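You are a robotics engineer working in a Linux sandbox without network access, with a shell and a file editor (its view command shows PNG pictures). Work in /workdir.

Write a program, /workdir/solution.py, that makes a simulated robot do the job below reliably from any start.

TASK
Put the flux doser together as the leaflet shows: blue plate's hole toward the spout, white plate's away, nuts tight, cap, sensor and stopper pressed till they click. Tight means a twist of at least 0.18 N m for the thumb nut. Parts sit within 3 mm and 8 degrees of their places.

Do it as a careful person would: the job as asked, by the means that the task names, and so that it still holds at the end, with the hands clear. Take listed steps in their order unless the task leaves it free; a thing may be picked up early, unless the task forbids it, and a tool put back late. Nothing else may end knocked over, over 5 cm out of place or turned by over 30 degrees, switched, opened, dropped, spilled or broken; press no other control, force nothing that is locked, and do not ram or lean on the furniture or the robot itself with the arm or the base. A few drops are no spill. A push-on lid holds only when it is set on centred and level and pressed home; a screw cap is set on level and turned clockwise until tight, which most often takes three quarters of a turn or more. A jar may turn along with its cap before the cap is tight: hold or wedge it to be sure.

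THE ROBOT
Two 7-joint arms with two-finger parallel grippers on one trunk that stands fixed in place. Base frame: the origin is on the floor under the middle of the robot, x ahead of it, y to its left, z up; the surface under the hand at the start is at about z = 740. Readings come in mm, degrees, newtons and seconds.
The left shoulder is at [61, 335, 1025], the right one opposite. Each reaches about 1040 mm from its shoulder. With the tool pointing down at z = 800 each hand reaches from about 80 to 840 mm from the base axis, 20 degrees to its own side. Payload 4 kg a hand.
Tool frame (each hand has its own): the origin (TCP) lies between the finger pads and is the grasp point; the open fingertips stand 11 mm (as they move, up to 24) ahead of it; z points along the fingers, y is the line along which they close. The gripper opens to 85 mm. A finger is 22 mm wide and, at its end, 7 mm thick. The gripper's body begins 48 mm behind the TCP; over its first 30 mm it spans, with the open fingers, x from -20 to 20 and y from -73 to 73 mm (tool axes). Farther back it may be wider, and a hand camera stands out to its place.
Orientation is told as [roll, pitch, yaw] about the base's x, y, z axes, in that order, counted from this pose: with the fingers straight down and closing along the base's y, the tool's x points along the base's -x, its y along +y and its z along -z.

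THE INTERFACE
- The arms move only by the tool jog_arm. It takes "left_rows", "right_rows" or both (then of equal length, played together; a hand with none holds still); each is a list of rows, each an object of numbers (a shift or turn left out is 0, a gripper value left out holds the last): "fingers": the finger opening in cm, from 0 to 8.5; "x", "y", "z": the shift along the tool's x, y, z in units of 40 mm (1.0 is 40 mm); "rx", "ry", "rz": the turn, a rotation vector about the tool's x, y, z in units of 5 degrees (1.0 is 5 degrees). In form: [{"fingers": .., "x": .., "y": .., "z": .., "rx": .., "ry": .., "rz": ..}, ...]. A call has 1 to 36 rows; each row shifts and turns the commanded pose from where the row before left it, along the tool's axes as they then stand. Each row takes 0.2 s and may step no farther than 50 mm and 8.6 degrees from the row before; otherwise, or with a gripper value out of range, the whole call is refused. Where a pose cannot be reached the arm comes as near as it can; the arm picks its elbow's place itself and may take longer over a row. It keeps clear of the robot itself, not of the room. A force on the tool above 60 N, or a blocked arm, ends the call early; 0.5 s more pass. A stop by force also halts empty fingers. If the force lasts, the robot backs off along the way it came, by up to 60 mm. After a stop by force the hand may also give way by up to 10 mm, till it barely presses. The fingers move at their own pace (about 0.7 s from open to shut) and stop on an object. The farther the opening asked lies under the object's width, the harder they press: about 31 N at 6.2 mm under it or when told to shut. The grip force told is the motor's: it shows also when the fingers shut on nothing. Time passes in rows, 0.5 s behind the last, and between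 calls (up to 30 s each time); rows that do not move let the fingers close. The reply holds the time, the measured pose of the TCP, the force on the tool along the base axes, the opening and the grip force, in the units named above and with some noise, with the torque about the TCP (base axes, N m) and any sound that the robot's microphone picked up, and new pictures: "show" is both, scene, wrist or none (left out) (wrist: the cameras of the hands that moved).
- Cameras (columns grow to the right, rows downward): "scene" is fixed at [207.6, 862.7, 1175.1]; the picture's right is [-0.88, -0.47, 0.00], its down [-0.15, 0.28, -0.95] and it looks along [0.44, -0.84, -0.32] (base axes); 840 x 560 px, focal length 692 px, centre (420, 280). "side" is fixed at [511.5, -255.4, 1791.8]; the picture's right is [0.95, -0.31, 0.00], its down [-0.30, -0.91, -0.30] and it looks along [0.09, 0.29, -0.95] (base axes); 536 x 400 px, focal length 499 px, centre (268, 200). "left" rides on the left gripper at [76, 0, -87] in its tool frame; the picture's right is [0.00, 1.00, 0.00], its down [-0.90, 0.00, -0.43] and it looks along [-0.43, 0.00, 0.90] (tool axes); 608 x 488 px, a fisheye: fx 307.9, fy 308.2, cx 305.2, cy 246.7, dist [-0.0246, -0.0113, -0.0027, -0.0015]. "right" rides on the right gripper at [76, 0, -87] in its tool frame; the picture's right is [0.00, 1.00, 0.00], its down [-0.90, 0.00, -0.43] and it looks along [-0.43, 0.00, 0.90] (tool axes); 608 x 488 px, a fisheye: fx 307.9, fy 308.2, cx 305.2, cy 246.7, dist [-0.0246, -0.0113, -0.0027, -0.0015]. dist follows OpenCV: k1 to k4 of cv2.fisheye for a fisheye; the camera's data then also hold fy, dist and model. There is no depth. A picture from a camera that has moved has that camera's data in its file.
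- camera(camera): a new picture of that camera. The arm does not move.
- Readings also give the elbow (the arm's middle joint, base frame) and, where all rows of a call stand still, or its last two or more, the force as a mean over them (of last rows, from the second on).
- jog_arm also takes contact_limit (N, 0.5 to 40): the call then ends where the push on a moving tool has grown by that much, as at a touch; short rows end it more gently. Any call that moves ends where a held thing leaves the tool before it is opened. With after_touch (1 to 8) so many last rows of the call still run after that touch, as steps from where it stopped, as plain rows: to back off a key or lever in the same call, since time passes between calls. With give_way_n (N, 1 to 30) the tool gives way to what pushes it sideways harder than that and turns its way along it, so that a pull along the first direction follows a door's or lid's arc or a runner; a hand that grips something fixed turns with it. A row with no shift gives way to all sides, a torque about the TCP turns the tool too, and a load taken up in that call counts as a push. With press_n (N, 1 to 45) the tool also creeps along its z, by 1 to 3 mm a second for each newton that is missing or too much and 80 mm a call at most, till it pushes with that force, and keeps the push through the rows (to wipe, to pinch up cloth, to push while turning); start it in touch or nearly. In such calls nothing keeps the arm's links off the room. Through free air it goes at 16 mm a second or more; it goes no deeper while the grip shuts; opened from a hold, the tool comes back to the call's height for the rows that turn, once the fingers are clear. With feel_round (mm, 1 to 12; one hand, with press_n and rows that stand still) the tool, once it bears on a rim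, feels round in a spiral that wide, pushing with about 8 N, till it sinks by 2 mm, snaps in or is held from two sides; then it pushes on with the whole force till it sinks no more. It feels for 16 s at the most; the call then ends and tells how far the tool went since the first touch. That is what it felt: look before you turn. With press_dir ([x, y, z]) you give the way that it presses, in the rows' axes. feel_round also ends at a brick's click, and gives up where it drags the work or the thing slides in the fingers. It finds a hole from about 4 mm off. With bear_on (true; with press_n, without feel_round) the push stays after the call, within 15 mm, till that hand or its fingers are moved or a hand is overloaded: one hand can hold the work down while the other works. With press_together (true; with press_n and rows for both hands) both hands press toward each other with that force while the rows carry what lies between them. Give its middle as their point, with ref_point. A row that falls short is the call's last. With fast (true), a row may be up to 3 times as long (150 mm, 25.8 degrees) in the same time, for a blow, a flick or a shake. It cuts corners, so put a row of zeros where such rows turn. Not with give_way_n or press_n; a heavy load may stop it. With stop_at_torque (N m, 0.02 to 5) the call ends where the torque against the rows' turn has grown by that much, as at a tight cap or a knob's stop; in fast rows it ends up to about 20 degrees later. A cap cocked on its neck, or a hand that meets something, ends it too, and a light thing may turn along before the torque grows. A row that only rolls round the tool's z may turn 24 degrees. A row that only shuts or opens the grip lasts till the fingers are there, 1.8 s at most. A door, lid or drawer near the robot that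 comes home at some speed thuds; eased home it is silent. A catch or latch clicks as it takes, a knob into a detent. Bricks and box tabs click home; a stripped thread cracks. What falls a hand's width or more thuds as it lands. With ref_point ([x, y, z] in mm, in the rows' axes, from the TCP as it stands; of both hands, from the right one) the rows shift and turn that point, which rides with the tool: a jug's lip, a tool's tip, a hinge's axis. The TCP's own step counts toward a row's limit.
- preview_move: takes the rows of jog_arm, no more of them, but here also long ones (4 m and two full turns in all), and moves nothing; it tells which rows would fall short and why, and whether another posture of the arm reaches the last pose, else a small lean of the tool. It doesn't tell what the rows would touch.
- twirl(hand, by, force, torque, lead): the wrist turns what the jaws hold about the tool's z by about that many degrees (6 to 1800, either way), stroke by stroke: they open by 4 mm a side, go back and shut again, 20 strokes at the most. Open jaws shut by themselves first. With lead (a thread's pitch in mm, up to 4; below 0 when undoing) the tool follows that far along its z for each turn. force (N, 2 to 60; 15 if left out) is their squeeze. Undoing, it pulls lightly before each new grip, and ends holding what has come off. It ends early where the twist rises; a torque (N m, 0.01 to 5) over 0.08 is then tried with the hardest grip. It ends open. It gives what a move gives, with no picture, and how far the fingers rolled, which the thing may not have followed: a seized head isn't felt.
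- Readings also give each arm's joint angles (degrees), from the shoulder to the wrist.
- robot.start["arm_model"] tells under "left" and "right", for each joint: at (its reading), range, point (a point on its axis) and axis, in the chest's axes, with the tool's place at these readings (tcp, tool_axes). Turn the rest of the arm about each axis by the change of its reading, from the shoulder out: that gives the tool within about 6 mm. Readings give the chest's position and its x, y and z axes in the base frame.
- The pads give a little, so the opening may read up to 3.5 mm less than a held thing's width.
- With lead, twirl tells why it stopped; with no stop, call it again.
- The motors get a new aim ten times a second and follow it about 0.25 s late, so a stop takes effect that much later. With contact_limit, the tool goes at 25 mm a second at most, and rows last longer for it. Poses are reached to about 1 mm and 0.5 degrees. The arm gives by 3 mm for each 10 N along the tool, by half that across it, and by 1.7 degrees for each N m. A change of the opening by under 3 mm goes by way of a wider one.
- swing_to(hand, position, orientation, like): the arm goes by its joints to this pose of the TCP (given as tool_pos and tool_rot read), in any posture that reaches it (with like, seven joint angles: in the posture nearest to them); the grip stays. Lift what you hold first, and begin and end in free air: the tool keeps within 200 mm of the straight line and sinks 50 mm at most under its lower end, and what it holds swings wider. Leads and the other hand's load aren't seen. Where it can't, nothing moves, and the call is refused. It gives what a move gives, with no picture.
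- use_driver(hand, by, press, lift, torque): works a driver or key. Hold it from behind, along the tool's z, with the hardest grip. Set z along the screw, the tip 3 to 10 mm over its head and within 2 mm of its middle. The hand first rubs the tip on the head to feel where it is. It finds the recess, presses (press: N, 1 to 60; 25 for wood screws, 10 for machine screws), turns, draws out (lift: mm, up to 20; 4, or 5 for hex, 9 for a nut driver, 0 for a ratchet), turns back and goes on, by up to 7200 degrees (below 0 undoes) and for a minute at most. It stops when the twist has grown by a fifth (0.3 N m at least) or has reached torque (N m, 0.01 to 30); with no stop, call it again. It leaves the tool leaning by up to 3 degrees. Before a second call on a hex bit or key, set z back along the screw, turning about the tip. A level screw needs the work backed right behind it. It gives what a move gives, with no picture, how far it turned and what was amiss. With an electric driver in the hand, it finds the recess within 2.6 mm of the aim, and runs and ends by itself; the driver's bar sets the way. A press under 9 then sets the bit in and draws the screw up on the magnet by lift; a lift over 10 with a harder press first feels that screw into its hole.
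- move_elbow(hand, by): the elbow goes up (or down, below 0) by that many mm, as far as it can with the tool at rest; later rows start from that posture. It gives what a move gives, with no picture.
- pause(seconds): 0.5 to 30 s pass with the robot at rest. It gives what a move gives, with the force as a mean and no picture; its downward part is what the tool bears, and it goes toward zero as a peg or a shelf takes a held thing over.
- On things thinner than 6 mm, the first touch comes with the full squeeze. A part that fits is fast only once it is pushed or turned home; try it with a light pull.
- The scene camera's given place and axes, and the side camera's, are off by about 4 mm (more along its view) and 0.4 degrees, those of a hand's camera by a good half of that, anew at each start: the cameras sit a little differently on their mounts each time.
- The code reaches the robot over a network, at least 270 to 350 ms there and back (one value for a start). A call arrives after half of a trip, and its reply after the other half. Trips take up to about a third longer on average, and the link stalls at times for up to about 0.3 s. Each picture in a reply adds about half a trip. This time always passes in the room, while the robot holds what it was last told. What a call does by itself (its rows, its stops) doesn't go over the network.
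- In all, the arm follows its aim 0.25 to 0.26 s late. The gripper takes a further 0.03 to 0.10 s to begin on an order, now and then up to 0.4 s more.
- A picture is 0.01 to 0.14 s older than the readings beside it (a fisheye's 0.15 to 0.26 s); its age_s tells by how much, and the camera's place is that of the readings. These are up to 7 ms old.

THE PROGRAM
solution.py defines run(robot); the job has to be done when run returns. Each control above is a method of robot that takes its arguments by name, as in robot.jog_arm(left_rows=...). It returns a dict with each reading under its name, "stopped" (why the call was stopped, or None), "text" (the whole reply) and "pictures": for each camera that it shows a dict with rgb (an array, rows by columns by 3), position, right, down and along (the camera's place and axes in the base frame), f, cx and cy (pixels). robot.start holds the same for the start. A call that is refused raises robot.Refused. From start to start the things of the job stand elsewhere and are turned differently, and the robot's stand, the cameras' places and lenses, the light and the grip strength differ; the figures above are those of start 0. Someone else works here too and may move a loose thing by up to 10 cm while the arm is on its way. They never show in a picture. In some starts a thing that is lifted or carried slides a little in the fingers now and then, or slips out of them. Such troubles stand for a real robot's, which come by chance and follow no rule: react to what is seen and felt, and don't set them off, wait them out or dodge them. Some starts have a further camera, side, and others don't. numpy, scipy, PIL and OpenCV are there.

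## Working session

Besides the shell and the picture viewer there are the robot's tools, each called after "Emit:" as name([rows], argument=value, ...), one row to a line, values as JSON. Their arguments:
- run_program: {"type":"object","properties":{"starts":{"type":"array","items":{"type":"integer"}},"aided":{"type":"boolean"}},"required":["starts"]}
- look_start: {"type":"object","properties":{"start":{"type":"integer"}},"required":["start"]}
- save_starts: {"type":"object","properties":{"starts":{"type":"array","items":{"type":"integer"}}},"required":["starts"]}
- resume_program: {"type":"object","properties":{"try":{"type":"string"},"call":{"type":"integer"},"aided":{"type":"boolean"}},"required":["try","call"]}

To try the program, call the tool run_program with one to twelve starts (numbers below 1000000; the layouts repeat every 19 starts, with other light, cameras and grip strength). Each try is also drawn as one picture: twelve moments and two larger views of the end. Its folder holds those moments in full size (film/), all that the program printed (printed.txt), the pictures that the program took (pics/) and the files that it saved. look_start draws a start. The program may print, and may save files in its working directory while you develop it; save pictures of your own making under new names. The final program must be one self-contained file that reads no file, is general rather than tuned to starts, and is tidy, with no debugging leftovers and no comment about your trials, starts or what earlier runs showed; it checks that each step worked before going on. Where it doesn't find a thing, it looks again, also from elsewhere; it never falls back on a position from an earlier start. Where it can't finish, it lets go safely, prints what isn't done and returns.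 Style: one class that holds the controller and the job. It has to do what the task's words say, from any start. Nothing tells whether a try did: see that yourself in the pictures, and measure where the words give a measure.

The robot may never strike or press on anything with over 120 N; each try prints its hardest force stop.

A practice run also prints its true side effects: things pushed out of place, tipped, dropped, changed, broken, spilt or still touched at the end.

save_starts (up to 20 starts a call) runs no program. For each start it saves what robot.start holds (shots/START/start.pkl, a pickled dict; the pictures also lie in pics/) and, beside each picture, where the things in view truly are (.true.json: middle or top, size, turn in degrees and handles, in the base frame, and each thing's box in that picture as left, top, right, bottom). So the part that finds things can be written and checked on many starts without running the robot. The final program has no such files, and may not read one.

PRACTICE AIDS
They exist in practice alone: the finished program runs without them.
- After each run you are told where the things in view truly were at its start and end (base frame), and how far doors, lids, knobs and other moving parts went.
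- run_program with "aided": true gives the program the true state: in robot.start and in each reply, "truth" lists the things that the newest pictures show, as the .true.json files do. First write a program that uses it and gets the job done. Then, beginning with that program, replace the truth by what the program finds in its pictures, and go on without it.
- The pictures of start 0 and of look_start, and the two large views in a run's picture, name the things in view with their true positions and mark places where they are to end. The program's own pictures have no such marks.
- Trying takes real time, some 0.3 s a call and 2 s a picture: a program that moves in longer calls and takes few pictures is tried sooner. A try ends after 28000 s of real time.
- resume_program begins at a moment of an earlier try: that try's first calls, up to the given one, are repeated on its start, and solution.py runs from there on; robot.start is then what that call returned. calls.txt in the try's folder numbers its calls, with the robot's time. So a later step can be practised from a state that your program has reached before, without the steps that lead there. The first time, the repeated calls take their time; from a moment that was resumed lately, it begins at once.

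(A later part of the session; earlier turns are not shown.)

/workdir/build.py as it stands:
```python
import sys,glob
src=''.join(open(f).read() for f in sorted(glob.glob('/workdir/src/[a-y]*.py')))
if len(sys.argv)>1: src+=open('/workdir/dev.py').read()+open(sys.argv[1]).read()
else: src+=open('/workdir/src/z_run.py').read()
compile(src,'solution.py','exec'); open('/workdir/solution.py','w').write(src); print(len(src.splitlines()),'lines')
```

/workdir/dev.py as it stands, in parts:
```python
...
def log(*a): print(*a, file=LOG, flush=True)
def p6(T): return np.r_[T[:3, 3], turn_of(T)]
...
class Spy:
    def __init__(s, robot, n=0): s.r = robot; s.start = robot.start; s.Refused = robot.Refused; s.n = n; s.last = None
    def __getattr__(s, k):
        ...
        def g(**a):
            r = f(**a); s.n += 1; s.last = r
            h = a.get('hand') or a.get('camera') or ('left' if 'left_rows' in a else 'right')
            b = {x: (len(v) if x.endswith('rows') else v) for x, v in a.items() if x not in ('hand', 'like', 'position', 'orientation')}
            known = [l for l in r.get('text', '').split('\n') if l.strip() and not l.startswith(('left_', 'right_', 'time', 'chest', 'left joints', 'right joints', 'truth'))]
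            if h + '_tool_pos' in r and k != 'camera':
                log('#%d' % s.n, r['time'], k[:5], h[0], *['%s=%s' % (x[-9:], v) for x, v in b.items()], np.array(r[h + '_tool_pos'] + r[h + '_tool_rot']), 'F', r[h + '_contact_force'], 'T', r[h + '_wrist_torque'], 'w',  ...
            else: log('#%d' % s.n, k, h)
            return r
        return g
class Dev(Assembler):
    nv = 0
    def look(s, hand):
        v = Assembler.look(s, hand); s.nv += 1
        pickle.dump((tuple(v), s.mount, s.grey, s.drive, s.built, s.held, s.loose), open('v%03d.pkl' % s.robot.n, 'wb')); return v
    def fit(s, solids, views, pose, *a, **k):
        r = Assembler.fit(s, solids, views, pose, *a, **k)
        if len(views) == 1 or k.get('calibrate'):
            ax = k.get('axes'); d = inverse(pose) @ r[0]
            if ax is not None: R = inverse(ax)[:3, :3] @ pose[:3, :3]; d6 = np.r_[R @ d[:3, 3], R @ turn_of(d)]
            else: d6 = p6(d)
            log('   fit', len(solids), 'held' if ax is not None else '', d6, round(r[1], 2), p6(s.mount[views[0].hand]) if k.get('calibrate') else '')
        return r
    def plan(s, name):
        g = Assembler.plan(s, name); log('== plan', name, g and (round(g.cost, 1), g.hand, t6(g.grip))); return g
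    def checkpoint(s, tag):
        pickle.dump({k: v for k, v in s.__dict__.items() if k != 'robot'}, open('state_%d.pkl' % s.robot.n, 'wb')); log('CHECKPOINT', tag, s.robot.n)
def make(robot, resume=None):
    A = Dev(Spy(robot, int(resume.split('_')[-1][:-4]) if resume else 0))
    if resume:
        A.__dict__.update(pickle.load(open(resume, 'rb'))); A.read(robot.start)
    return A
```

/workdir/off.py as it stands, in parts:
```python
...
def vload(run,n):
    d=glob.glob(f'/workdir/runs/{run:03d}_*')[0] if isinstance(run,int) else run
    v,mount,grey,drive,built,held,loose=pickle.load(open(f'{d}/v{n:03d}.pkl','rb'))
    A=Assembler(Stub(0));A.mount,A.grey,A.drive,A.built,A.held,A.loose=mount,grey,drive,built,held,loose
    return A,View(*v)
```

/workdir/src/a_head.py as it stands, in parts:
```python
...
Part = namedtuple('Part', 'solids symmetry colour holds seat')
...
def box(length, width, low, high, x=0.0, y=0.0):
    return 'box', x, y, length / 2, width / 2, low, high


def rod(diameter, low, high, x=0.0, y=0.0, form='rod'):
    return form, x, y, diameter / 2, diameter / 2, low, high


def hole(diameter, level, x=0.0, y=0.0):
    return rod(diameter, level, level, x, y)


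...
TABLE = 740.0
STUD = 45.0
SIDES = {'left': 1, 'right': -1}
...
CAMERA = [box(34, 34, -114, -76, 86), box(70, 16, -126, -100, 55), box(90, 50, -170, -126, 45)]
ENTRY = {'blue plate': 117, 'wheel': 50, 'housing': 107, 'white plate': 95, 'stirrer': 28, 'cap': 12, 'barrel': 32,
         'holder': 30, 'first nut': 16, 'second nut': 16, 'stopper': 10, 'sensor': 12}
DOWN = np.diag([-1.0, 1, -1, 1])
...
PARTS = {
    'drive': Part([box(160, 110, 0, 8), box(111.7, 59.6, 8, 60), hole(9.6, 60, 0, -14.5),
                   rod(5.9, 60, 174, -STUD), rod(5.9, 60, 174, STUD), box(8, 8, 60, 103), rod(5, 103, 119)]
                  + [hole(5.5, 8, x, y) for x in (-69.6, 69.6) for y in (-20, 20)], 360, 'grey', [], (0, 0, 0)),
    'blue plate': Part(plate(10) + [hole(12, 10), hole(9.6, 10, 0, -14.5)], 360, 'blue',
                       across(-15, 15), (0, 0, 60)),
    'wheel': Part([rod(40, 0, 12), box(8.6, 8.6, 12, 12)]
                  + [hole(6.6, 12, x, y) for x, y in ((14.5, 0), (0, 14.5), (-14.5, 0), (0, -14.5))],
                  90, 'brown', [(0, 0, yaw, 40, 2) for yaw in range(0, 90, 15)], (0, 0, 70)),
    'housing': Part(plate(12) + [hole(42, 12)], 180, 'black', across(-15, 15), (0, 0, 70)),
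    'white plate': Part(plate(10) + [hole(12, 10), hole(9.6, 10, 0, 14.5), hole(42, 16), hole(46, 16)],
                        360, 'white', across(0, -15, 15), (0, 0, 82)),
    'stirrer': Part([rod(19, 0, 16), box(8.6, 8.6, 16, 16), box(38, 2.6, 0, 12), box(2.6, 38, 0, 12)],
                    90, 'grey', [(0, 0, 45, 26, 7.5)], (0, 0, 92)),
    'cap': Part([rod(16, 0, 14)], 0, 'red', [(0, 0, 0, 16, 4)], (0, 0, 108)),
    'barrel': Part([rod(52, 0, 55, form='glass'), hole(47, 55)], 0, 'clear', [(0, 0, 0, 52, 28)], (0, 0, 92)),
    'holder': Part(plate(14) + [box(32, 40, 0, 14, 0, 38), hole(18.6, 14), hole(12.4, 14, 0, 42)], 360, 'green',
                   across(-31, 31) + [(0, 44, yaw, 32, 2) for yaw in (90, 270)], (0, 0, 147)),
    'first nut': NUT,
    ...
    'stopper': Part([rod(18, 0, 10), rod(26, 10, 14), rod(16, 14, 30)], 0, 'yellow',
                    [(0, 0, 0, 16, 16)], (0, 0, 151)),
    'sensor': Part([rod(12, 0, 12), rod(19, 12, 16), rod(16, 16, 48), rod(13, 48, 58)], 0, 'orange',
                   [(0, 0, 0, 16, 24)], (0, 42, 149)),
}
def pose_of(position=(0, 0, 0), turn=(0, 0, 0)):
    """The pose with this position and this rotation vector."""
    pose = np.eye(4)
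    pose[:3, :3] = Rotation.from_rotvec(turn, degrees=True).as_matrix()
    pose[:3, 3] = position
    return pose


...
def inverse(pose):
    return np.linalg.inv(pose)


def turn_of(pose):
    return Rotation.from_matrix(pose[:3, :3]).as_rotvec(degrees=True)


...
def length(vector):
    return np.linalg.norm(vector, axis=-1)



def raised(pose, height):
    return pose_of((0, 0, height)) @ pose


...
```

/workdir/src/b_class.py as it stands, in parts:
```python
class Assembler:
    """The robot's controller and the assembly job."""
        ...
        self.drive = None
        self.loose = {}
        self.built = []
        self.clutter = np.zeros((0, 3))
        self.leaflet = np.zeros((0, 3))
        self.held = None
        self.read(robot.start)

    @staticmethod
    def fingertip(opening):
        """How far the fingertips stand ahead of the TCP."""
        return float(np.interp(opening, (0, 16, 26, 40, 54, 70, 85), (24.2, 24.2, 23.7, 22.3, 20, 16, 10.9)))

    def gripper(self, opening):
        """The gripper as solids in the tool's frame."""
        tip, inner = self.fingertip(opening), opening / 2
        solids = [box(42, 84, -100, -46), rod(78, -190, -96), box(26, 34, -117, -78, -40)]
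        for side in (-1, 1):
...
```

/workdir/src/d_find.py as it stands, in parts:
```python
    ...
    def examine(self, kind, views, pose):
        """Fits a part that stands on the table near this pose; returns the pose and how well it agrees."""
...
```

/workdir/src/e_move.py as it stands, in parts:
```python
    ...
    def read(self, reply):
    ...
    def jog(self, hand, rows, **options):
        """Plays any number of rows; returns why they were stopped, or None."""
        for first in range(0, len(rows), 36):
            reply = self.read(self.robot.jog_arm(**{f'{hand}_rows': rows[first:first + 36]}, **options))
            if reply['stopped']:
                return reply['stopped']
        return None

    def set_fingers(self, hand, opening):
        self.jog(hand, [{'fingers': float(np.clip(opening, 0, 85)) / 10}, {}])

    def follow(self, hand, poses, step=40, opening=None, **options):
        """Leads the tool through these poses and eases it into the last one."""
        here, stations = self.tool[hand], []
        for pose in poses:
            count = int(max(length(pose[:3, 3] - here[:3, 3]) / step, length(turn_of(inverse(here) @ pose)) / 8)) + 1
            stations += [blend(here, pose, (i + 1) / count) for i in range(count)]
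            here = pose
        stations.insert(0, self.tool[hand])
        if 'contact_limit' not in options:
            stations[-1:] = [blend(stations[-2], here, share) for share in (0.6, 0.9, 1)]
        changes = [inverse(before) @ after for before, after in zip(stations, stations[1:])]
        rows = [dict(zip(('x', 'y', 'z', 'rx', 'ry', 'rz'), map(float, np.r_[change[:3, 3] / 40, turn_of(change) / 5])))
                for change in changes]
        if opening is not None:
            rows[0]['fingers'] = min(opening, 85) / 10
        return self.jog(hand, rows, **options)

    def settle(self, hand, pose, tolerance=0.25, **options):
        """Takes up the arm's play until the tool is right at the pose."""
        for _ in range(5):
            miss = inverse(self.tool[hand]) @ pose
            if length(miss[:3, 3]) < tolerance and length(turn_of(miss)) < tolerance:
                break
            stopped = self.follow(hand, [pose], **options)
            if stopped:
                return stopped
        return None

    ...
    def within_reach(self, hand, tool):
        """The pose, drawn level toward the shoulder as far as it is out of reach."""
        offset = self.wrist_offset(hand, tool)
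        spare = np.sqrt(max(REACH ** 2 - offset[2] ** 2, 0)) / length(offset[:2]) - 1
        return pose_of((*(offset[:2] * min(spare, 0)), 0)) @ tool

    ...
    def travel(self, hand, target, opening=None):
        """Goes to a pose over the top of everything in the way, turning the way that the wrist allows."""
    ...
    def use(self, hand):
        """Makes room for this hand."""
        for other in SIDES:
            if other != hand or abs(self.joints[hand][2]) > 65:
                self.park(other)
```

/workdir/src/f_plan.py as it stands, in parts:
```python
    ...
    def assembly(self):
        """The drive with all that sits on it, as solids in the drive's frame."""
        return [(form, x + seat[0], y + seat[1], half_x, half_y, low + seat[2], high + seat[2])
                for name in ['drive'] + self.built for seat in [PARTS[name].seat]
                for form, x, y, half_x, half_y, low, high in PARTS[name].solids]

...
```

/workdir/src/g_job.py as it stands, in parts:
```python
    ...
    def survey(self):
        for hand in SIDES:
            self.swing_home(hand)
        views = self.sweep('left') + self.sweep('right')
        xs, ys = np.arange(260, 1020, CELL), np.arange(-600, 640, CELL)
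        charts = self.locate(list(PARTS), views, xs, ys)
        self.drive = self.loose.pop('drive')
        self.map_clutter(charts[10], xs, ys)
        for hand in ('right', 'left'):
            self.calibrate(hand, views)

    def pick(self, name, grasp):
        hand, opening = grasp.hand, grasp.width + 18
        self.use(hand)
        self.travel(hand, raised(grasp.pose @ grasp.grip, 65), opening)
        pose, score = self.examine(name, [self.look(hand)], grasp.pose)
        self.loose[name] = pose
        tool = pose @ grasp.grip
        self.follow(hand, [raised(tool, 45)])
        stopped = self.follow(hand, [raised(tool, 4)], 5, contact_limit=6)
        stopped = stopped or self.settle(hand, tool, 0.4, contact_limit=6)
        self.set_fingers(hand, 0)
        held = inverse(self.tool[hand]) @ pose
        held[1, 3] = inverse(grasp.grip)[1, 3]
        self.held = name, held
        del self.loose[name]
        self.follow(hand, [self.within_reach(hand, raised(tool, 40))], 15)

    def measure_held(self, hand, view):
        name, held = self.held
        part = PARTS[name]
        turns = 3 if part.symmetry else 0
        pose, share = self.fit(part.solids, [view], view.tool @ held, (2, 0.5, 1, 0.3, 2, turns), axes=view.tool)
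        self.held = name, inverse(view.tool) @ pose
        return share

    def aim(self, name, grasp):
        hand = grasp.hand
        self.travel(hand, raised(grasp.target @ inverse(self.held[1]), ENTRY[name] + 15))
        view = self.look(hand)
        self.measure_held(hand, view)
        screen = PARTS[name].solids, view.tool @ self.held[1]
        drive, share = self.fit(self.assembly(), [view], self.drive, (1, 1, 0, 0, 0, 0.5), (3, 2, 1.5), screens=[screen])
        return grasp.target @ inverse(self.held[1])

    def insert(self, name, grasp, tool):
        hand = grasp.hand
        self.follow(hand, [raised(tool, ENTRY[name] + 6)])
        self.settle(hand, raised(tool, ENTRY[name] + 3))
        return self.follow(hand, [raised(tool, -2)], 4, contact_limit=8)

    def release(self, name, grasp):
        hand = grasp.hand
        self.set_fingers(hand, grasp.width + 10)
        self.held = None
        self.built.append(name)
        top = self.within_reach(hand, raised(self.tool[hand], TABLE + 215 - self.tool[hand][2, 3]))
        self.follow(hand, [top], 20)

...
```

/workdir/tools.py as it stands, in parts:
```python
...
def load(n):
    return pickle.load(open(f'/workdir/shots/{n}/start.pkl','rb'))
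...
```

View /workdir/pics/a.png

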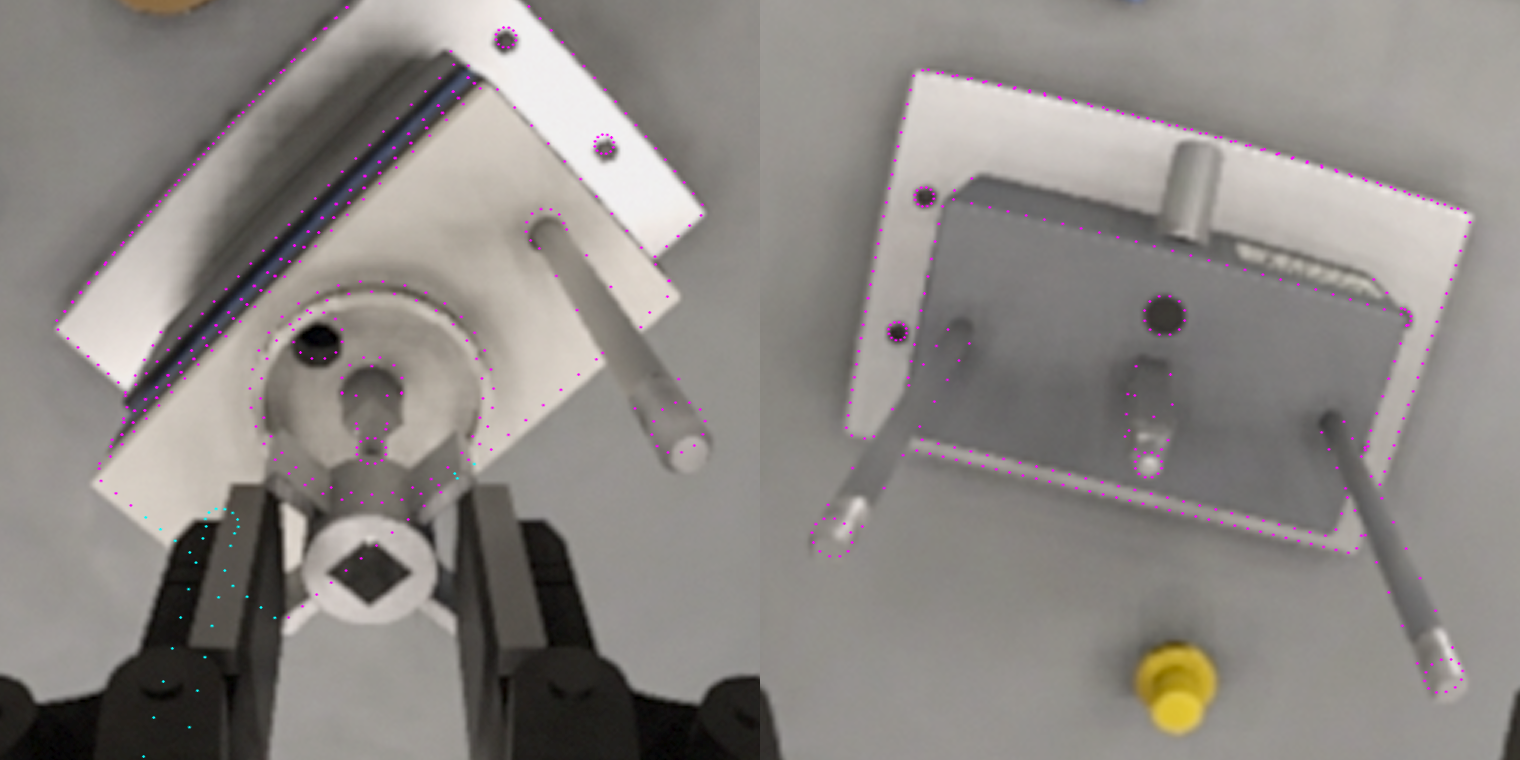

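```bash
cd /workdir && export OMP_NUM_THREADS=1 OPENBLAS_NUM_THREADS=1 && cat > t6.py <<'E'
from bundle import *
for top in (60.4,62):
    d=top-60.4
    D=[box(158.3,108.3,0,10.2+d),box(111.2,59.3,10.2+d,top),hole(9.5,top,0,-14.5),rod(5.75,top,174.1+d,-STUD),rod(5.75,top,174.1+d,STUD),box(7.9,7.9,top,106+d),rod(5,106+d,119+d)]+[hole(5.7,10.2+d,x,y) for x in(-68.35,68.35) for y in(-20.1,20.1)]
    A,_=vload(9,46); vs=[vload(9,n)[1] for n in (12,14,38,40,42,44)]
    dr,sh=A.fit(D,vs,A.drive,(3,3,0,0,0,3),(4,3,2,1.5,1.5),calibrate=True)
    print(top,dr[:3,3],round(sh,3),np.r_[A.mount['left'][:3,3],turn_of(A.mount['left'])])
    for n,k in ((46,'blue plate'),(87,'housing'),(109,'white plate'),(68,'wheel')):
        B,v=vload(9,n);p,s=A.fit(PARTS[k].solids,[v],B.loose[k],(4,4,0,0,0,3));p,s=A.fit(PARTS[k].solids,[v],p,(4,4,4,0,0,3),(2,1.5,1.5));print('  table',k,p[:3,3],round(s,2))
    for n in (56,98,120,79):
        B,v=vload(9,n);k,h=B.held;p,s=A.fit(PARTS[k].solids,[v],v.tool@h,(4,4,4,0,0,3),(5,3,2,1.5));print('  held',k,(inverse(v.tool)@p)[:3,3]-h[:3,3],round(s,2))
    for n in (127,139,149):
        B,v=vload(9,n);p,s=A.fit(PARTS['white plate'].solids,[v],dr@pose_of((0,0,83)),(2,2,4,0,0,3),(3,2,1.5));print('  stack',(inverse(dr)@p)[:3,3],round(s,2))
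E
python3 t6.py
```

```text
60.4 [570.13 102.29 740.  ] 0.775 [1.19 0.53 1.31 0.03 0.25 0.03]
  table blue plate [425.53  57.82 739.85] 0.91
  table housing [612.74 -64.56 739.17] 0.77
  table white plate [382.71 164.19 740.36] 0.6
  table wheel [650.57 348.55 738.14] 0.87
  held blue plate [ 0.27 -0.47 -0.4 ] 0.88
  held housing [-0.01 -0.13  0.96] 0.76
  held white plate [ 0.22  0.43 -0.1 ] 0.59
  held wheel [-0.01  0.26 -0.68] 0.7
  stack [-1.58  0.62 83.65] 0.2
  stack [ 0.37 -0.17 84.89] 0.51
  stack [ 0.86  0.42 86.58] 0.55
62 [570.13 102.29 740.  ] 0.77 [ 1.18  1.27 -0.1   0.04  0.25  0.03]
  table blue plate [425.5   57.83 741.41] 0.91
  table housing [612.7  -64.57 740.7 ] 0.77
  table white plate [382.24 164.1  741.49] 0.59
  table wheel [650.53 348.53 739.67] 0.87
  held blue plate [ 0.23 -0.47 -1.97] 0.88
  held housing [-0.05 -0.13 -0.61] 0.76
  held white plate [ 0.15  0.4  -1.51] 0.56
  held wheel [-0.07  0.25 -2.23] 0.7
  stack [-1.26 -0.54 84.31] 0.18
  stack [ 0.19  0.03 83.13] 0.44
  stack [ 0.85  0.46 88.08] 0.56
```

```bash
cd /workdir && export OMP_NUM_THREADS=1 OPENBLAS_NUM_THREADS=1 && python3 - <<'E'
import re
s=open('src/a_head.py').read()
a=s.index("    'drive': Part("); b=s.index("    'blue plate': Part(")
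s=s[:a]+"""    'drive': Part([box(158.3, 108.3, 0, 10.2), box(111.2, 59.3, 10.2, 60.4), hole(9.5, 60.4, 0, -14.5),
                   rod(5.8, 60.4, 174, -STUD), rod(5.8, 60.4, 174, STUD), box(8, 8, 60.4, 106), rod(5, 106, 119)]
                  + [hole(5.7, 10.2, x, y) for x in (-68.4, 68.4) for y in (-20, 20)], 360, 'grey', [], (0, 0, 0)),
"""+s[b:]
for old,new in (('(0, 0, 60))','(0, 0, 62))'),('(0, 0, 70))','(0, 0, 72))'),('(0, 0, 82))','(0, 0, 84))'),('(0, 0, 92))','(0, 0, 94))'),('(0, 0, 108))','(0, 0, 110))'),('(0, 0, 147))','(0, 0, 149))'),('0, 161)','0, 163)'),('(0, 0, 151))','(0, 0, 153))'),('(0, 42, 149)','(0, 42, 151)')): s=s.replace(old,new)
s=s.replace("{'blue plate': 117, 'wheel': 50, 'housing': 107, 'white plate': 95, 'stirrer': 28, 'cap': 12, 'barrel': 32,\n         'holder': 30, 'first nut': 16, 'second nut': 16,","{'blue plate': 115, 'wheel': 50, 'housing': 105, 'white plate': 93, 'stirrer': 28, 'cap': 12, 'barrel': 32,\n         'holder': 28, 'first nut': 14, 'second nut': 14,")
open('src/a_head.py','w').write(s)
s=open('src/e_move.py').read()
a=s.index("    def settle"); b=s.index("    @staticmethod\n    def wrist_offset")
s=s[:a]+'''    def settle(self, hand, pose, tolerance=0.35):
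        """Brings the tool right to a pose, always from above so that the joints' play stays on one side."""
        for _ in range(3):
            miss = inverse(self.tool[hand]) @ pose
            if length(miss[:2, 3]) < tolerance and abs(miss[2, 3]) < 1.5 and length(turn_of(miss)) < tolerance:
                break
            self.follow(hand, [raised(pose, 4), pose], ease=False)

'''+s[b:]
s=s.replace("def follow(self, hand, poses, step=40, opening=None, **options):","def follow(self, hand, poses, step=40, opening=None, ease=True, **options):").replace("if 'contact_limit' not in options:","if ease and not options:").replace("for share in (0.6, 0.9, 1)]","for share in (0.75, 1)]")
s=s.replace("self.jog(hand, [{'fingers': float(np.clip(opening, 0, 85)) / 10}, {}])","self.jog(hand, [{'fingers': float(np.clip(opening, 0, 85)) / 10}])")
s=s.replace("        for hand in SIDES:\n            if f'{hand}_tool_pos' in reply:","        self.heard += reply['text']\n        for hand in SIDES:\n            if f'{hand}_tool_pos' in reply:")
open('src/e_move.py','w').write(s)
s=open('src/b_class.py').read().replace("        self.held = None\n","        self.held = None\n        self.heard = ''\n"); open('src/b_class.py','w').write(s)
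s=open('src/g_job.py').read()
a=s.index("    def pick(")
s=s[:a]+'''    def pick(self, name, grasp):
        hand, opening = grasp.hand, grasp.width + 18
        self.use(hand)
        self.travel(hand, raised(grasp.pose @ grasp.grip, 65), opening)
        pose, score = self.examine(name, [self.look(hand)], grasp.pose)
        self.loose[name] = pose
        tool = pose @ grasp.grip
        stopped = self.follow(hand, [raised(tool, 50), tool], 10, contact_limit=6)
        self.set_fingers(hand, 0)
        held = inverse(self.tool[hand]) @ pose
        held[1, 3] = inverse(grasp.grip)[1, 3]
        self.held = name, held
        del self.loose[name]
        self.follow(hand, [self.within_reach(hand, raised(tool, 30))], 15, ease=False)

    def measure_held(self, hand, view):
        name, held = self.held
        part = PARTS[name]
        turns = 3 if part.symmetry else 0
        pose, share = self.fit(part.solids, [view], view.tool @ held, (2, 0.5, 0, 0, 0, turns), (4, 2.5, 1.5), axes=view.tool)
        self.fit(part.solids, [view], pose, (2, 0.5, 2, 0.3, 3, turns), (4, 2.5, 1.5), axes=view.tool)
        self.held = name, inverse(view.tool) @ pose
        return share

    def aim(self, name, grasp):
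        hand = grasp.hand
        self.travel(hand, raised(grasp.target @ inverse(self.held[1]), ENTRY[name] + 14))
        view = self.look(hand)
        self.measure_held(hand, view)
        screen = PARTS[name].solids, view.tool @ self.held[1]
        drive, share = self.fit(self.assembly(), [view], self.drive, (1, 1, 0, 0, 0, 0.5), (3, 2, 1.5), screens=[screen])
        return grasp.target @ inverse(self.held[1])

    def insert(self, name, grasp, tool):
        hand = grasp.hand
        self.follow(hand, [raised(tool, ENTRY[name] + 9), raised(tool, ENTRY[name] + 4)], ease=False)
        self.settle(hand, raised(tool, ENTRY[name] + 4))
        for _ in range(3):
            self.follow(hand, [raised(self.tool[hand], tool[2, 3] - 4 - self.tool[hand][2, 3])], 5, contact_limit=8)
            self.gap = self.tool[hand][2, 3] - tool[2, 3]
            if self.gap < 2 or 'nut' in name or name in ('cap', 'stopper', 'sensor'):
                break
            self.jog(hand, [{}] * 3, press_n=10, feel_round=3)

    def release(self, name, grasp):
        hand = grasp.hand
        self.set_fingers(hand, grasp.width + 10)
        self.held = None
        self.built.append(name)
        top = self.within_reach(hand, raised(self.tool[hand], max(25, TABLE + 210 - self.tool[hand][2, 3])))
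        self.follow(hand, [top], 25, ease=False)
'''
open('src/g_job.py','w').write(s)
s=open('dev.py').read()
a=s.index("            known = ["); b=s.index("            return r\n")
s=s[:a]+'''            known = [l for l in r.get('text', '').split('\\n') if l.strip() and not l.startswith(('left_', 'right_', 'time', 'chest', 'left joints', 'right joints', 'truth', 'stops so'))]
            txt = ' | '.join(known)
            if 'the force on the tool changed by as much' in txt: txt = txt.split('stopped in')[0] + 'TOUCH ' + txt.split('stopped in row ')[1][:2]
            if h + '_tool_pos' in r and k != 'camera':
                F = np.array(r[h + '_contact_force'])
                log('#%d' % s.n, int(r['time']), k[:3], h[0], *['%s=%s' % (x[-4:], v) for x, v in b.items()], *r[h + '_tool_pos'], '/', *r[h + '_tool_rot'], *(['F', *F, 'T', *r[h + '_wrist_torque']] if length(F) > 2.5 else []), 'w%s' % r[h + '_width'], txt[:500])
            elif k != 'camera': log('#%d' % s.n, k, h, txt)
'''+s[b:]
s=s.replace("def checkpoint(s, tag):","def settle(s, hand, pose, *a):\n        Assembler.settle(s, hand, pose, *a); log('   settled', p6(inverse(pose) @ s.tool[hand]))\n    def checkpoint(s, tag):")
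s=s.replace("log('   fit', len(solids),","log('   fit@%d' % s.robot.n, len(solids),")
open('dev.py','w').write(s)
E
python3 - <<'E'
import sys; sys.path.insert(0,'/workdir')
from off import *
S=pickle.load(open('/workdir/runs/009_start2/state_44.pkl','rb'))
A,_=vload(9,46)
for h,ns in (('right',(25,27,29,31,33,35)),('left',(12,14,38,40,42,44))):
    A.drive,sh=A.fit(PARTS['drive'].solids,[vload(9,n)[1] for n in ns],A.drive,(3,3,0,0,0,3),(4,3,2,1.5,1.5),calibrate=True);print(A.drive[:3,3],sh)
S['drive']=A.drive;S['mount']=A.mount
pickle.dump(S,open('/workdir/state_44.pkl','wb'))
E
cat > x2.py <<'E'
def run(robot):
    A = make(robot, '/workdir/state_44.pkl')
    try:
        for name in list(PARTS)[1:8]:
            g = A.plan(name); A.pick(name, g); tool = A.aim(name, g)
            if name == 'housing': tool = tool @ pose_of((1.2, 0, 0))
            A.insert(name, g, tool); log('GAP', A.gap)
            if name == 'cap':
                for f in (15, 25, 35):
                    A.jog(g.hand, [{}] * 6, press_n=f); log('GAP', A.tool[g.hand][2,3] - tool[2,3])
            A.release(name, g); A.checkpoint(name)
        A.look(g.hand)
    except Exception: traceback.print_exc(file=sys.stdout)
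E
python3 build.py x2.py
```

```text
[570.39 102.51 740.  ] 0.7256138902708541
[570.14 102.3  740.  ] 0.773776028395146
859 lines
```

Emit:
resume_program(try="009_start2", call=44, aided=true)

```text
start 2: the program ran to its end; ended at 334 s after 97 calls; force stops 0; side effects: none; picture: runs/010_start2/film.png
truly, at the start (base frame, mm): doser drive middle [570.0, 103.0, 829.0], turned -89.0 degrees; outlet plate middle [425.0, 58.0, 745.0], turned -9.0 degrees; pocket wheel middle [651.0, 349.0, 746.0], turned -18.0 degrees; wheel housing middle [613.0, -64.0, 746.0], turned 21.0 degrees; inlet plate middle [382.0, 165.0, 748.0], turned -165.0 degrees; stirrer middle [519.0, 283.0, 748.0], turned 112.0 degrees; barrel middle [496.0, -74.0, 767.0], turned 98.0 degrees; bottle holder middle [589.0, -229.0, 747.0], turned -103.0 degrees; shaft cap middle [405.0, 277.0, 747.0], turned -43.0 degrees; thumb nut middle [396.0, -223.0, 748.0], turned -87.0 degrees; thumb nut middle [436.0, -150.0, 748.0], turned -8.0 degrees; level sensor middle [393.0, -118.0, 769.0], turned 152.0 degrees; dust stopper middle [681.0, 143.0, 755.0], turned -41.0 degrees
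truly, at the end (base frame, mm): doser drive middle [570.0, 103.0, 829.0], turned -89.0 degrees; outlet plate middle [570.0, 103.0, 807.0], turned -89.0 degrees; pocket wheel middle [570.0, 102.0, 818.0], turned -89.0 degrees; wheel housing middle [570.0, 103.0, 818.0], turned -89.0 degrees; inlet plate middle [570.0, 103.0, 832.0], turned -89.0 degrees; stirrer middle [570.0, 102.0, 842.0], turned 91.0 degrees; barrel middle [570.0, 102.0, 862.0], turned 85.0 degrees; bottle holder middle [589.0, -229.0, 747.0], turned -103.0 degrees; shaft cap middle [570.0, 103.0, 858.0], turned -83.0 degrees; thumb nut middle [396.0, -223.0, 748.0], turned -87.0 degrees; thumb nut middle [436.0, -150.0, 748.0], turned -8.0 degrees; level sensor middle [393.0, -118.0, 769.0], turned 152.0 degrees; dust stopper middle [681.0, 143.0, 755.0], turned -41.0 degrees; parts block middle [733.0, -65.0, 749.0], turned -90.0 degrees; flux doser leaflet middle [882.0, 95.0, 873.0], turned -90.0 degrees
```

```bash
cd /workdir; cat runs/010_*/log.txt | cut -c1-600
```

```text
== plan blue plate (np.float64(12.5), 'left', array([ 15.,   0.,  22.,   0.,   0., 180.]))
#45 118 jog l rows=20 441.9 53.3 826.7 / -0.2 0.0 170.7 w72.4 
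   fit@46 5  [-1.04  2.64  0.    0.    0.    0.12] 0.88 
   fit@46 5  [-0.  0.  0.  0.  0.  0.] 0.82 
#47 122 jog l rows=8 imit=6 440.7 55.8 762.2 / 0.2 0.1 171.2 w72.4 
#48 124 jog l rows=1 440.7 55.8 762.7 / 0.2 0.1 171.2 w54.0 
#49 125 jog l rows=2 441.0 55.2 792.2 / -0.2 0.1 170.7 w54.0 
#50 129 jog l rows=17 569.5 87.8 952.3 / 0.3 0.3 91.6 w54.0 
   fit@51 5 held [-0.06  0.02  0.   -0.   -0.    0.04] 0.85 
   fit@51 5 held [-0.25 -0.01  0.34 -0.02 -0.3  -0.07] 0.9 
   fit@51 11  [-0.47  0.04 -0.    0.    0.    0.02] 0.87 
#52 132 jog l rows=2 571.1 87.5 943.8 / 0.4 -0.2 91.1 w54.0 
#53 133 jog l rows=2 570.9 86.7 944.3 / 0.2 0.3 91.6 w54.0 
#54 134 jog l rows=2 570.6 87.0 943.8 / -0.2 0.2 91.1 w54.0 
#55 135 jog l rows=2 570.0 87.3 942.4 / 0.4 -0.2 91.1 w54.0 
   settled [-0.24  0.58  1.3  -0.2  -0.3   0.22]
#56 142 jog l rows=25 imit=8 570.3 87.0 824.7 / 0.2 0.1 91.1 w54.0 TOUCH 25
GAP -0.0006140763954363138
#57 143 jog l rows=1 569.4 86.7 825.0 / 0.2 0.1 91.6 w64.2 
#58 145 jog l rows=6 568.8 87.8 949.8 / 0.2 0.1 91.6 w64.2 
CHECKPOINT blue plate 58
== plan wheel (np.float64(4.6), 'left', array([ 0. ,  0. , 24.3,  0. ,  0. , 45. ]))
#59 150 jog l rows=19 654.4 345.3 828.7 / -0.3 -0.1 -153.6 w58.5 
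   fit@60 6  [ 1.86 -2.15  0.    0.    0.    0.1 ] 0.77 
#61 155 jog l rows=8 imit=6 650.4 349.0 764.9 / 0.2 -0.2 -153.1 w58.5 
#62 157 jog l rows=1 650.2 348.8 764.7 / 0.2 -0.2 -153.2 w40.1 
#63 158 jog l rows=2 651.8 349.3 794.4 / -0.3 0.0 -153.1 w40.1 
#64 162 jog l rows=15 568.8 102.9 900.3 / 0.2 0.1 136.3 w40.1 
   fit@65 6 held [ 0.31  0.17  0.    0.    0.   -0.04] 0.67 
   fit@65 6 held [-0.92  0.06  1.34 -0.08  0.02  0.02] 0.79 
   fit@65 16  [-0.09 -0.3  -0.    0.    0.    0.14] 0.67 
#66 164 jog l rows=2 569.1 103.9 891.4 / -0.1 -0.4 135.8 w40.1 
#67 165 jog l rows=2 569.6 103.1 890.5 / 0.6 -0.2 135.8 w40.1 
#68 167 jog l rows=2 569.5 103.8 890.4 / 0.2 0.0 136.3 w40.1 
#69 168 jog l rows=2 570.1 102.6 890.9 / -0.1 -0.4 136.3 w40.1 
   settled [ 1.    0.07 -0.2   0.3  -0.2  -0.27]
#70 171 jog l rows=12 imit=8 569.3 103.1 836.7 / 0.0 -0.3 136.2 F -0.9 1.4 5.4 T -0.04 0.12 -0.02 w40.1 
GAP -0.0014867264507074651
#71 173 jog l rows=1 569.1 103.1 836.6 / -0.1 -0.4 136.3 w49.5 
#72 175 jog l rows=5 569.4 103.9 946.7 / -0.1 -0.3 136.3 w49.5 
CHECKPOINT wheel 72
== plan housing (np.float64(13.0), 'left', array([-15.,   0.,  22.,   0.,   0.,   0.]))
#73 180 jog l rows=14 625.6 -58.5 826.8 / -0.1 -0.3 -159.8 w72.6 
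   fit@74 4  [ 0.14  1.24 -0.    0.    0.    0.08] 0.78 
#75 184 jog l rows=8 imit=6 626.6 -58.7 762.7 / -0.1 0.2 -159.2 w72.6 
#76 186 jog l rows=1 626.6 -58.6 762.8 / -0.1 0.2 -158.8 w53.9 
#77 187 jog l rows=2 626.9 -59.4 791.6 / 0.3 0.1 -159.2 w53.9 
#78 192 jog l rows=21 572.0 87.8 953.6 / 0.1 0.3 91.6 w53.9 
   fit@79 4 held [ 0.01  0.   -0.   -0.   -0.    0.07] 0.64 
   fit@79 4 held [-0.38 -0.24  0.83 -0.09 -0.16 -0.03] 0.78 
   fit@79 22  [-0.55 -0.03 -0.    0.    0.   -0.05] 0.78 
#80 194 jog l rows=2 570.6 86.6 943.8 / 0.1 0.3 91.6 w53.9 
   settled [-0.22 -0.08  0.   -0.2   0.1  -0.07]
#81 196 jog l rows=23 imit=8 570.5 87.3 927.1 / -0.3 0.1 91.3 F -0.6 3.4 0.0 T -0.03 0.04 0.01 w53.9 TOUCH 6 
#82 208 jog l rows=3 ss_n=10 ound=3 570.2 88.1 846.5 / -1.1 0.4 91.4 w53.9 the left tool went since the first touch: [-0.2, 0.9, -80.4]
#83 210 jog l rows=4 imit=8 570.5 87.8 835.3 / -0.9 0.2 91.4 F -0.1 0.6 5.5 T 0.19 0.23 -0.02 w53.9 
GAP 0.49630863185836915
#84 212 jog l rows=1 570.4 87.9 835.1 / -0.8 0.2 91.4 w64.2 
#85 214 jog l rows=5 569.5 88.2 946.3 / -1.1 0.4 91.4 w64.2 
CHECKPOINT housing 85
== plan white plate (np.float64(1.6), 'left', array([ 0.,  0., 22.,  0.,  0.,  0.]))
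#86 218 jog l rows=17 383.5 161.1 827.3 / 0.1 -0.4 -165.1 w72.3 
   fit@87 7  [-0.07 -3.03  0.    0.    0.    0.02] 0.59 
   fit@87 7  [0.01 0.01 0.   0.   0.   0.  ] 0.56 
#88 222 jog l rows=8 imit=6 383.4 165.2 762.2 / 0.0 0.1 -165.4 w72.3 
#89 224 jog l rows=1 383.9 164.9 762.3 / 0.0 0.1 -165.6 w53.7 
#90 226 jog l rows=2 382.1 164.1 791.9 / -0.1 0.0 -165.1 w53.7 
#91 230 jog l rows=15 568.8 103.0 953.5 / 0.0 0.2 -89.4 w53.7 
   fit@92 7 held [-0.2   0.29 -0.    0.    0.    0.09] 0.54 
   fit@92 7 held [ 0.3  -0.08  0.33  0.01  1.19  0.22] 0.54 
   fit@92 26  [-0.28  0.44 -0.    0.    0.    0.16] 0.72 
#93 232 jog l rows=2 570.0 103.7 942.3 / -0.1 0.2 -88.9 w53.7 
   settled [-0.04  0.18  1.    0.1   0.1  -0.24]
#94 234 jog l rows=20 imit=8 570.7 104.5 925.1 / 0.1 -0.4 -89.1 w53.7 TOUCH 6 
#95 245 jog l rows=3 ss_n=10 ound=3 569.7 104.0 847.1 / 0.1 1.6 -88.4 F -0.2 1.7 3.7 T -0.24 0.07 -0.03 w53.7 the left tool went since the first touch: [-0.9, -0.3, -78.1]
#96 247 jog l rows=1 imit=8 569.7 104.0 847.0 / 0.1 1.5 -88.4 w53.7 TOUCH 1 
GAP 0.6996539654817298
#97 248 jog l rows=1 569.6 103.9 846.9 / 0.5 2.0 -88.5 w64.9 
#98 250 jog l rows=5 569.4 104.0 950.2 / 0.6 2.0 -88.5 w64.9 
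CHECKPOINT white plate 98
== plan stirrer (np.float64(4.5), 'left', array([ 0. ,  0. , 31.2,  0. ,  0. , 45. ]))
#99 255 jog l rows=20 520.2 279.5 835.7 / -0.1 -0.2 157.0 w43.4 
   fit@100 4  [ 2.81 -0.1   0.    0.    0.    0.04] 0.73 
#101 260 jog l rows=8 imit=6 518.8 282.2 771.1 / 0.2 0.1 157.0 w43.4 
#102 261 jog l rows=1 518.4 282.0 770.8 / 0.2 0.1 157.0 w25.2 
#103 263 jog l rows=3 519.6 283.0 802.0 / 0.0 -0.1 156.7 w25.2 
#104 266 jog l rows=12 569.6 101.7 906.1 / 0.1 0.2 136.3 w25.2 
   fit@105 4 held [ 0.24  0.29  0.    0.    0.   -0.6 ] 0.59 
   fit@105 4 held [-0.71  0.01  0.85 -0.04 -0.87  0.03] 0.66 
   fit@105 33  [ 0.13 -0.08 -0.    0.    0.    0.5 ] 0.59 
#106 268 jog l rows=2 570.4 103.2 896.8 / 0.0 0.2 135.5 w25.2 
#107 270 jog l rows=2 569.6 102.8 896.5 / 0.5 -0.1 135.5 w25.2 
#108 271 jog l rows=2 569.5 103.7 897.5 / 0.0 0.2 135.5 w25.2 
#109 272 jog l rows=2 570.1 102.8 896.9 / 0.5 -0.1 135.5 w25.2 
   settled [ 0.29  0.07 -0.1  -0.3  -0.2   0.06]
#110 275 jog l rows=8 imit=8 570.3 102.6 865.5 / 0.4 0.1 135.5 F -2.1 1.5 5.8 T 0.0 0.02 0.01 w25.2 
GAP 0.7038578120078682
#111 277 jog l rows=1 570.1 102.6 865.4 / 0.4 -0.1 135.5 w36.3 
#112 279 jog l rows=4 570.3 103.5 945.5 / 0.4 0.0 135.5 w36.3 
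CHECKPOINT stirrer 112
== plan cap (np.float64(0.4), 'left', array([ 0. ,  0. , 28.2,  0. ,  0. ,  0. ]))
#113 282 jog l rows=10 404.9 272.6 831.5 / 0.2 0.1 165.0 w34.3 
   fit@114 1  [ 0.7  -2.33  0.    0.    0.    0.  ] 0.6 
#115 286 jog l rows=8 imit=6 406.6 276.9 769.3 / -0.3 -0.1 165.0 w34.3 
#116 287 jog l rows=1 406.7 276.8 769.5 / -0.3 -0.1 165.0 w15.3 
#117 289 jog l rows=2 405.4 275.6 798.2 / 0.2 0.2 165.0 w15.3 
#118 292 jog l rows=12 571.4 101.7 905.0 / -0.3 -0.2 121.2 w15.3 
   fit@119 1 held [0.67 0.02 0.   0.   0.   0.  ] 0.47 
   fit@119 1 held [-0.19  0.    0.42 -0.01  1.18  0.  ] 0.53 
   fit@119 37  [-0.43 -0.4  -0.    0.    0.    0.07] 0.54 
#120 294 jog l rows=2 570.0 102.6 894.8 / -0.3 -0.3 121.2 w15.3 
   settled [-0.3  -0.17  0.7  -0.   -0.2  -0.12]
#121 297 jog l rows=4 imit=8 570.3 101.8 881.5 / -0.3 0.0 121.2 w15.3 TOUCH 4 
GAP 2.004443699246167
#122 299 jog l rows=6 ss_n=15 570.2 101.5 880.4 / -0.4 0.2 121.1 F -4.4 1.4 15.8 T 0.06 0.14 0.0 w15.3 heard: snap
GAP 0.9044436992461442
#123 301 jog l rows=6 ss_n=25 570.3 101.5 880.2 / -0.5 0.3 121.1 F -6.8 2.7 25.1 T 0.09 0.26 0.01 w15.3 
GAP 0.7044436992462124
#124 303 jog l rows=6 ss_n=35 570.7 101.0 878.1 / -0.6 0.5 121.1 F -9.5 2.9 33.5 T 0.06 0.24 -0.04 w15.3 
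GAP -1.3955563007538103
#125 305 jog l rows=1 570.7 101.1 878.0 / -0.7 0.5 121.1 w26.5 
#126 306 jog l rows=3 570.7 101.7 928.5 / -0.4 -0.1 121.2 w26.5 
CHECKPOINT cap 126
== plan barrel (np.float64(0.4), 'left', array([ 0.  ,  0.  , 48.33,  0.  ,  0.  ,  0.  ]))
#127 310 jog l rows=10 496.1 -72.5 852.8 / -0.2 -0.2 135.1 w70.2 
   fit@128 2  [-0.7  1.1  0.   0.   0.   0. ] 0.46 
#129 314 jog l rows=8 imit=6 496.9 -75.0 789.2 / 0.1 0.3 135.1 w70.2 
#130 316 jog l rows=1 496.8 -74.9 789.3 / 0.1 0.3 134.7 w51.1 
#131 317 jog l rows=2 496.5 -74.5 818.1 / 0.3 -0.5 135.1 w51.1 
#132 321 jog l rows=13 569.6 102.0 929.2 / -0.1 0.6 120.8 w51.1 
   fit@133 2 held [-0.18 -0.12 -0.    0.    0.    0.  ] 0.61 
   fit@133 2 held [-0.12 -0.02  0.17  0.03 -0.08 -0.  ] 0.61 
   fit@133 38  [-0.62 -0.19 -0.    0.    0.    0.09] 0.6 
#134 323 jog l rows=2 570.9 102.1 919.1 / -0.1 0.6 120.8 w51.1 
#135 325 jog l rows=2 570.3 101.3 919.7 / 0.2 -0.1 120.8 w51.1 
#136 326 jog l rows=2 570.2 101.2 918.2 / 0.4 0.3 120.8 w51.1 
#137 327 jog l rows=2 570.6 101.3 920.2 / -0.1 0.5 120.7 w51.1 
   settled [ 0.32  0.08 -0.9   0.2   0.2   0.08]
#138 330 jog l rows=9 imit=8 570.6 101.5 883.8 / 0.0 0.5 120.8 w51.1 TOUCH 9 
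GAP 0.49917071768936694
#139 332 jog l rows=1 570.5 101.6 883.6 / 0.0 0.5 120.8 w61.7 
#140 333 jog l rows=3 570.4 101.4 949.9 / 0.0 0.5 120.8 w61.7 
CHECKPOINT barrel 140
```

```bash
cd /workdir && head -2 runs/010_start2/calls.txt; tail -2 runs/010_start2/calls.txt
python3 - <<'E'
s=open('/workdir/src/g_job.py').read()
s=s.replace("        self.settle(hand, raised(tool, ENTRY[name] + 4))\n","")
open('/workdir/src/g_job.py','w').write(s)
s=open('/workdir/dev.py').read()
s=s.replace("if 'the force on the tool changed by as much' in txt:","if 'the force on the tool changed by as much' in txt and not s.told: s.told = 1\n            elif 'the force on the tool changed by as much' in txt:").replace("s.last = None","s.last = None; s.told = 0")
open('/workdir/dev.py','w').write(s)
E
cat > x2.py <<'E'
def run(robot):
    A = make(robot, '/workdir/runs/010_start2/state_140.pkl')
    try:
        for name in list(PARTS)[8:]:
            g = A.plan(name); A.pick(name, g); tool = A.aim(name, g); h = g.hand
            A.insert(name, g, tool); log('GAP', A.gap)
            if 'nut' in name:
                A.look(h)
                if name == 'first nut':
                    A.jog(h, [{}] * 4, press_n=6); log('GAP', A.tool[h][2,3] - tool[2,3])
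                    for k in range(2):
                        A.jog(h, [{'rz': -4.0 if k == 0 else 4.0}] * (2 if k == 0 else 6), press_n=5); log('GAP', A.tool[h][2,3] - tool[2,3])
                for k in range(5):
                    r = A.read(A.robot.twirl(hand=h, by=720 if k == 0 else 1440, torque=0.25, lead=1.0)); log('GAP', A.tool[h][2,3] - tool[2,3])
                    A.look(h)
                    if r['stopped'] or 'twist' in r['text']: break
            if name in ('stopper', 'sensor'):
                A.heard = ''
                if A.gap > 6: A.jog(h, [{}] * 3, press_n=10, feel_round=3); log('GAP', A.tool[h][2,3] - tool[2,3])
                for f in (15, 22, 30):
                    A.jog(h, [{}] * 6, press_n=f); log('GAP', A.tool[h][2,3] - tool[2,3])
                    if 'heard' in A.heard: break
            A.release(name, g); A.checkpoint(name)
        A.look(g.hand)
    except Exception: traceback.print_exc(file=sys.stdout)
E
python3 build.py x2.py
```

```text
1 2.3 s swing_to
2 5.4 s swing_to
140 333.6 s jog_arm
141 333.9 s camera
871 lines
```

Emit:
resume_program(try="010_start2", call=140, aided=true)

```text
start 2: the program ran to its end; ended at 841 s after 81 calls; force stops 0; side effects: none; picture: runs/011_start2/film.png
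truly, at the start (base frame, mm): doser drive middle [570.0, 103.0, 829.0], turned -89.0 degrees; outlet plate middle [425.0, 58.0, 745.0], turned -9.0 degrees; pocket wheel middle [651.0, 349.0, 746.0], turned -18.0 degrees; wheel housing middle [613.0, -64.0, 746.0], turned 21.0 degrees; inlet plate middle [382.0, 165.0, 748.0], turned -165.0 degrees; stirrer middle [519.0, 283.0, 748.0], turned 112.0 degrees; barrel middle [496.0, -74.0, 767.0], turned 98.0 degrees; bottle holder middle [589.0, -229.0, 747.0], turned -103.0 degrees; shaft cap middle [405.0, 277.0, 747.0], turned -43.0 degrees; thumb nut middle [396.0, -223.0, 748.0], turned -87.0 degrees; thumb nut middle [436.0, -150.0, 748.0], turned -8.0 degrees; level sensor middle [393.0, -118.0, 769.0], turned 152.0 degrees; dust stopper middle [681.0, 143.0, 755.0], turned -41.0 degrees
truly, at the end (base frame, mm): doser drive middle [570.0, 103.0, 829.0], turned -89.0 degrees; outlet plate middle [570.0, 102.0, 807.0], turned -89.0 degrees; pocket wheel middle [570.0, 103.0, 818.0], turned -89.0 degrees; wheel housing middle [570.0, 102.0, 818.0], turned -89.0 degrees; inlet plate middle [570.0, 103.0, 832.0], turned -89.0 degrees; stirrer middle [579.0, 119.0, 850.0], turned 35.0 degrees; barrel middle [478.0, -90.0, 767.0], turned 95.0 degrees; bottle holder middle [585.0, 103.0, 870.0], turned -89.0 degrees; shaft cap middle [406.0, 279.0, 747.0], turned -41.0 degrees; thumb nut middle [571.0, 58.0, 911.0], turned -48.0 degrees; thumb nut middle [569.0, 148.0, 911.0], turned 24.0 degrees; level sensor middle [588.0, 122.0, 887.0], turned -135.0 degrees; dust stopper middle [570.0, 102.0, 882.0], turned -85.0 degrees; parts block middle [733.0, -65.0, 749.0], turned -90.0 degrees; flux doser leaflet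 middle [882.0, 95.0, 873.0], turned -90.0 degrees; mask middle [623.0, 515.0, 748.0], turned -90.0 degrees
```

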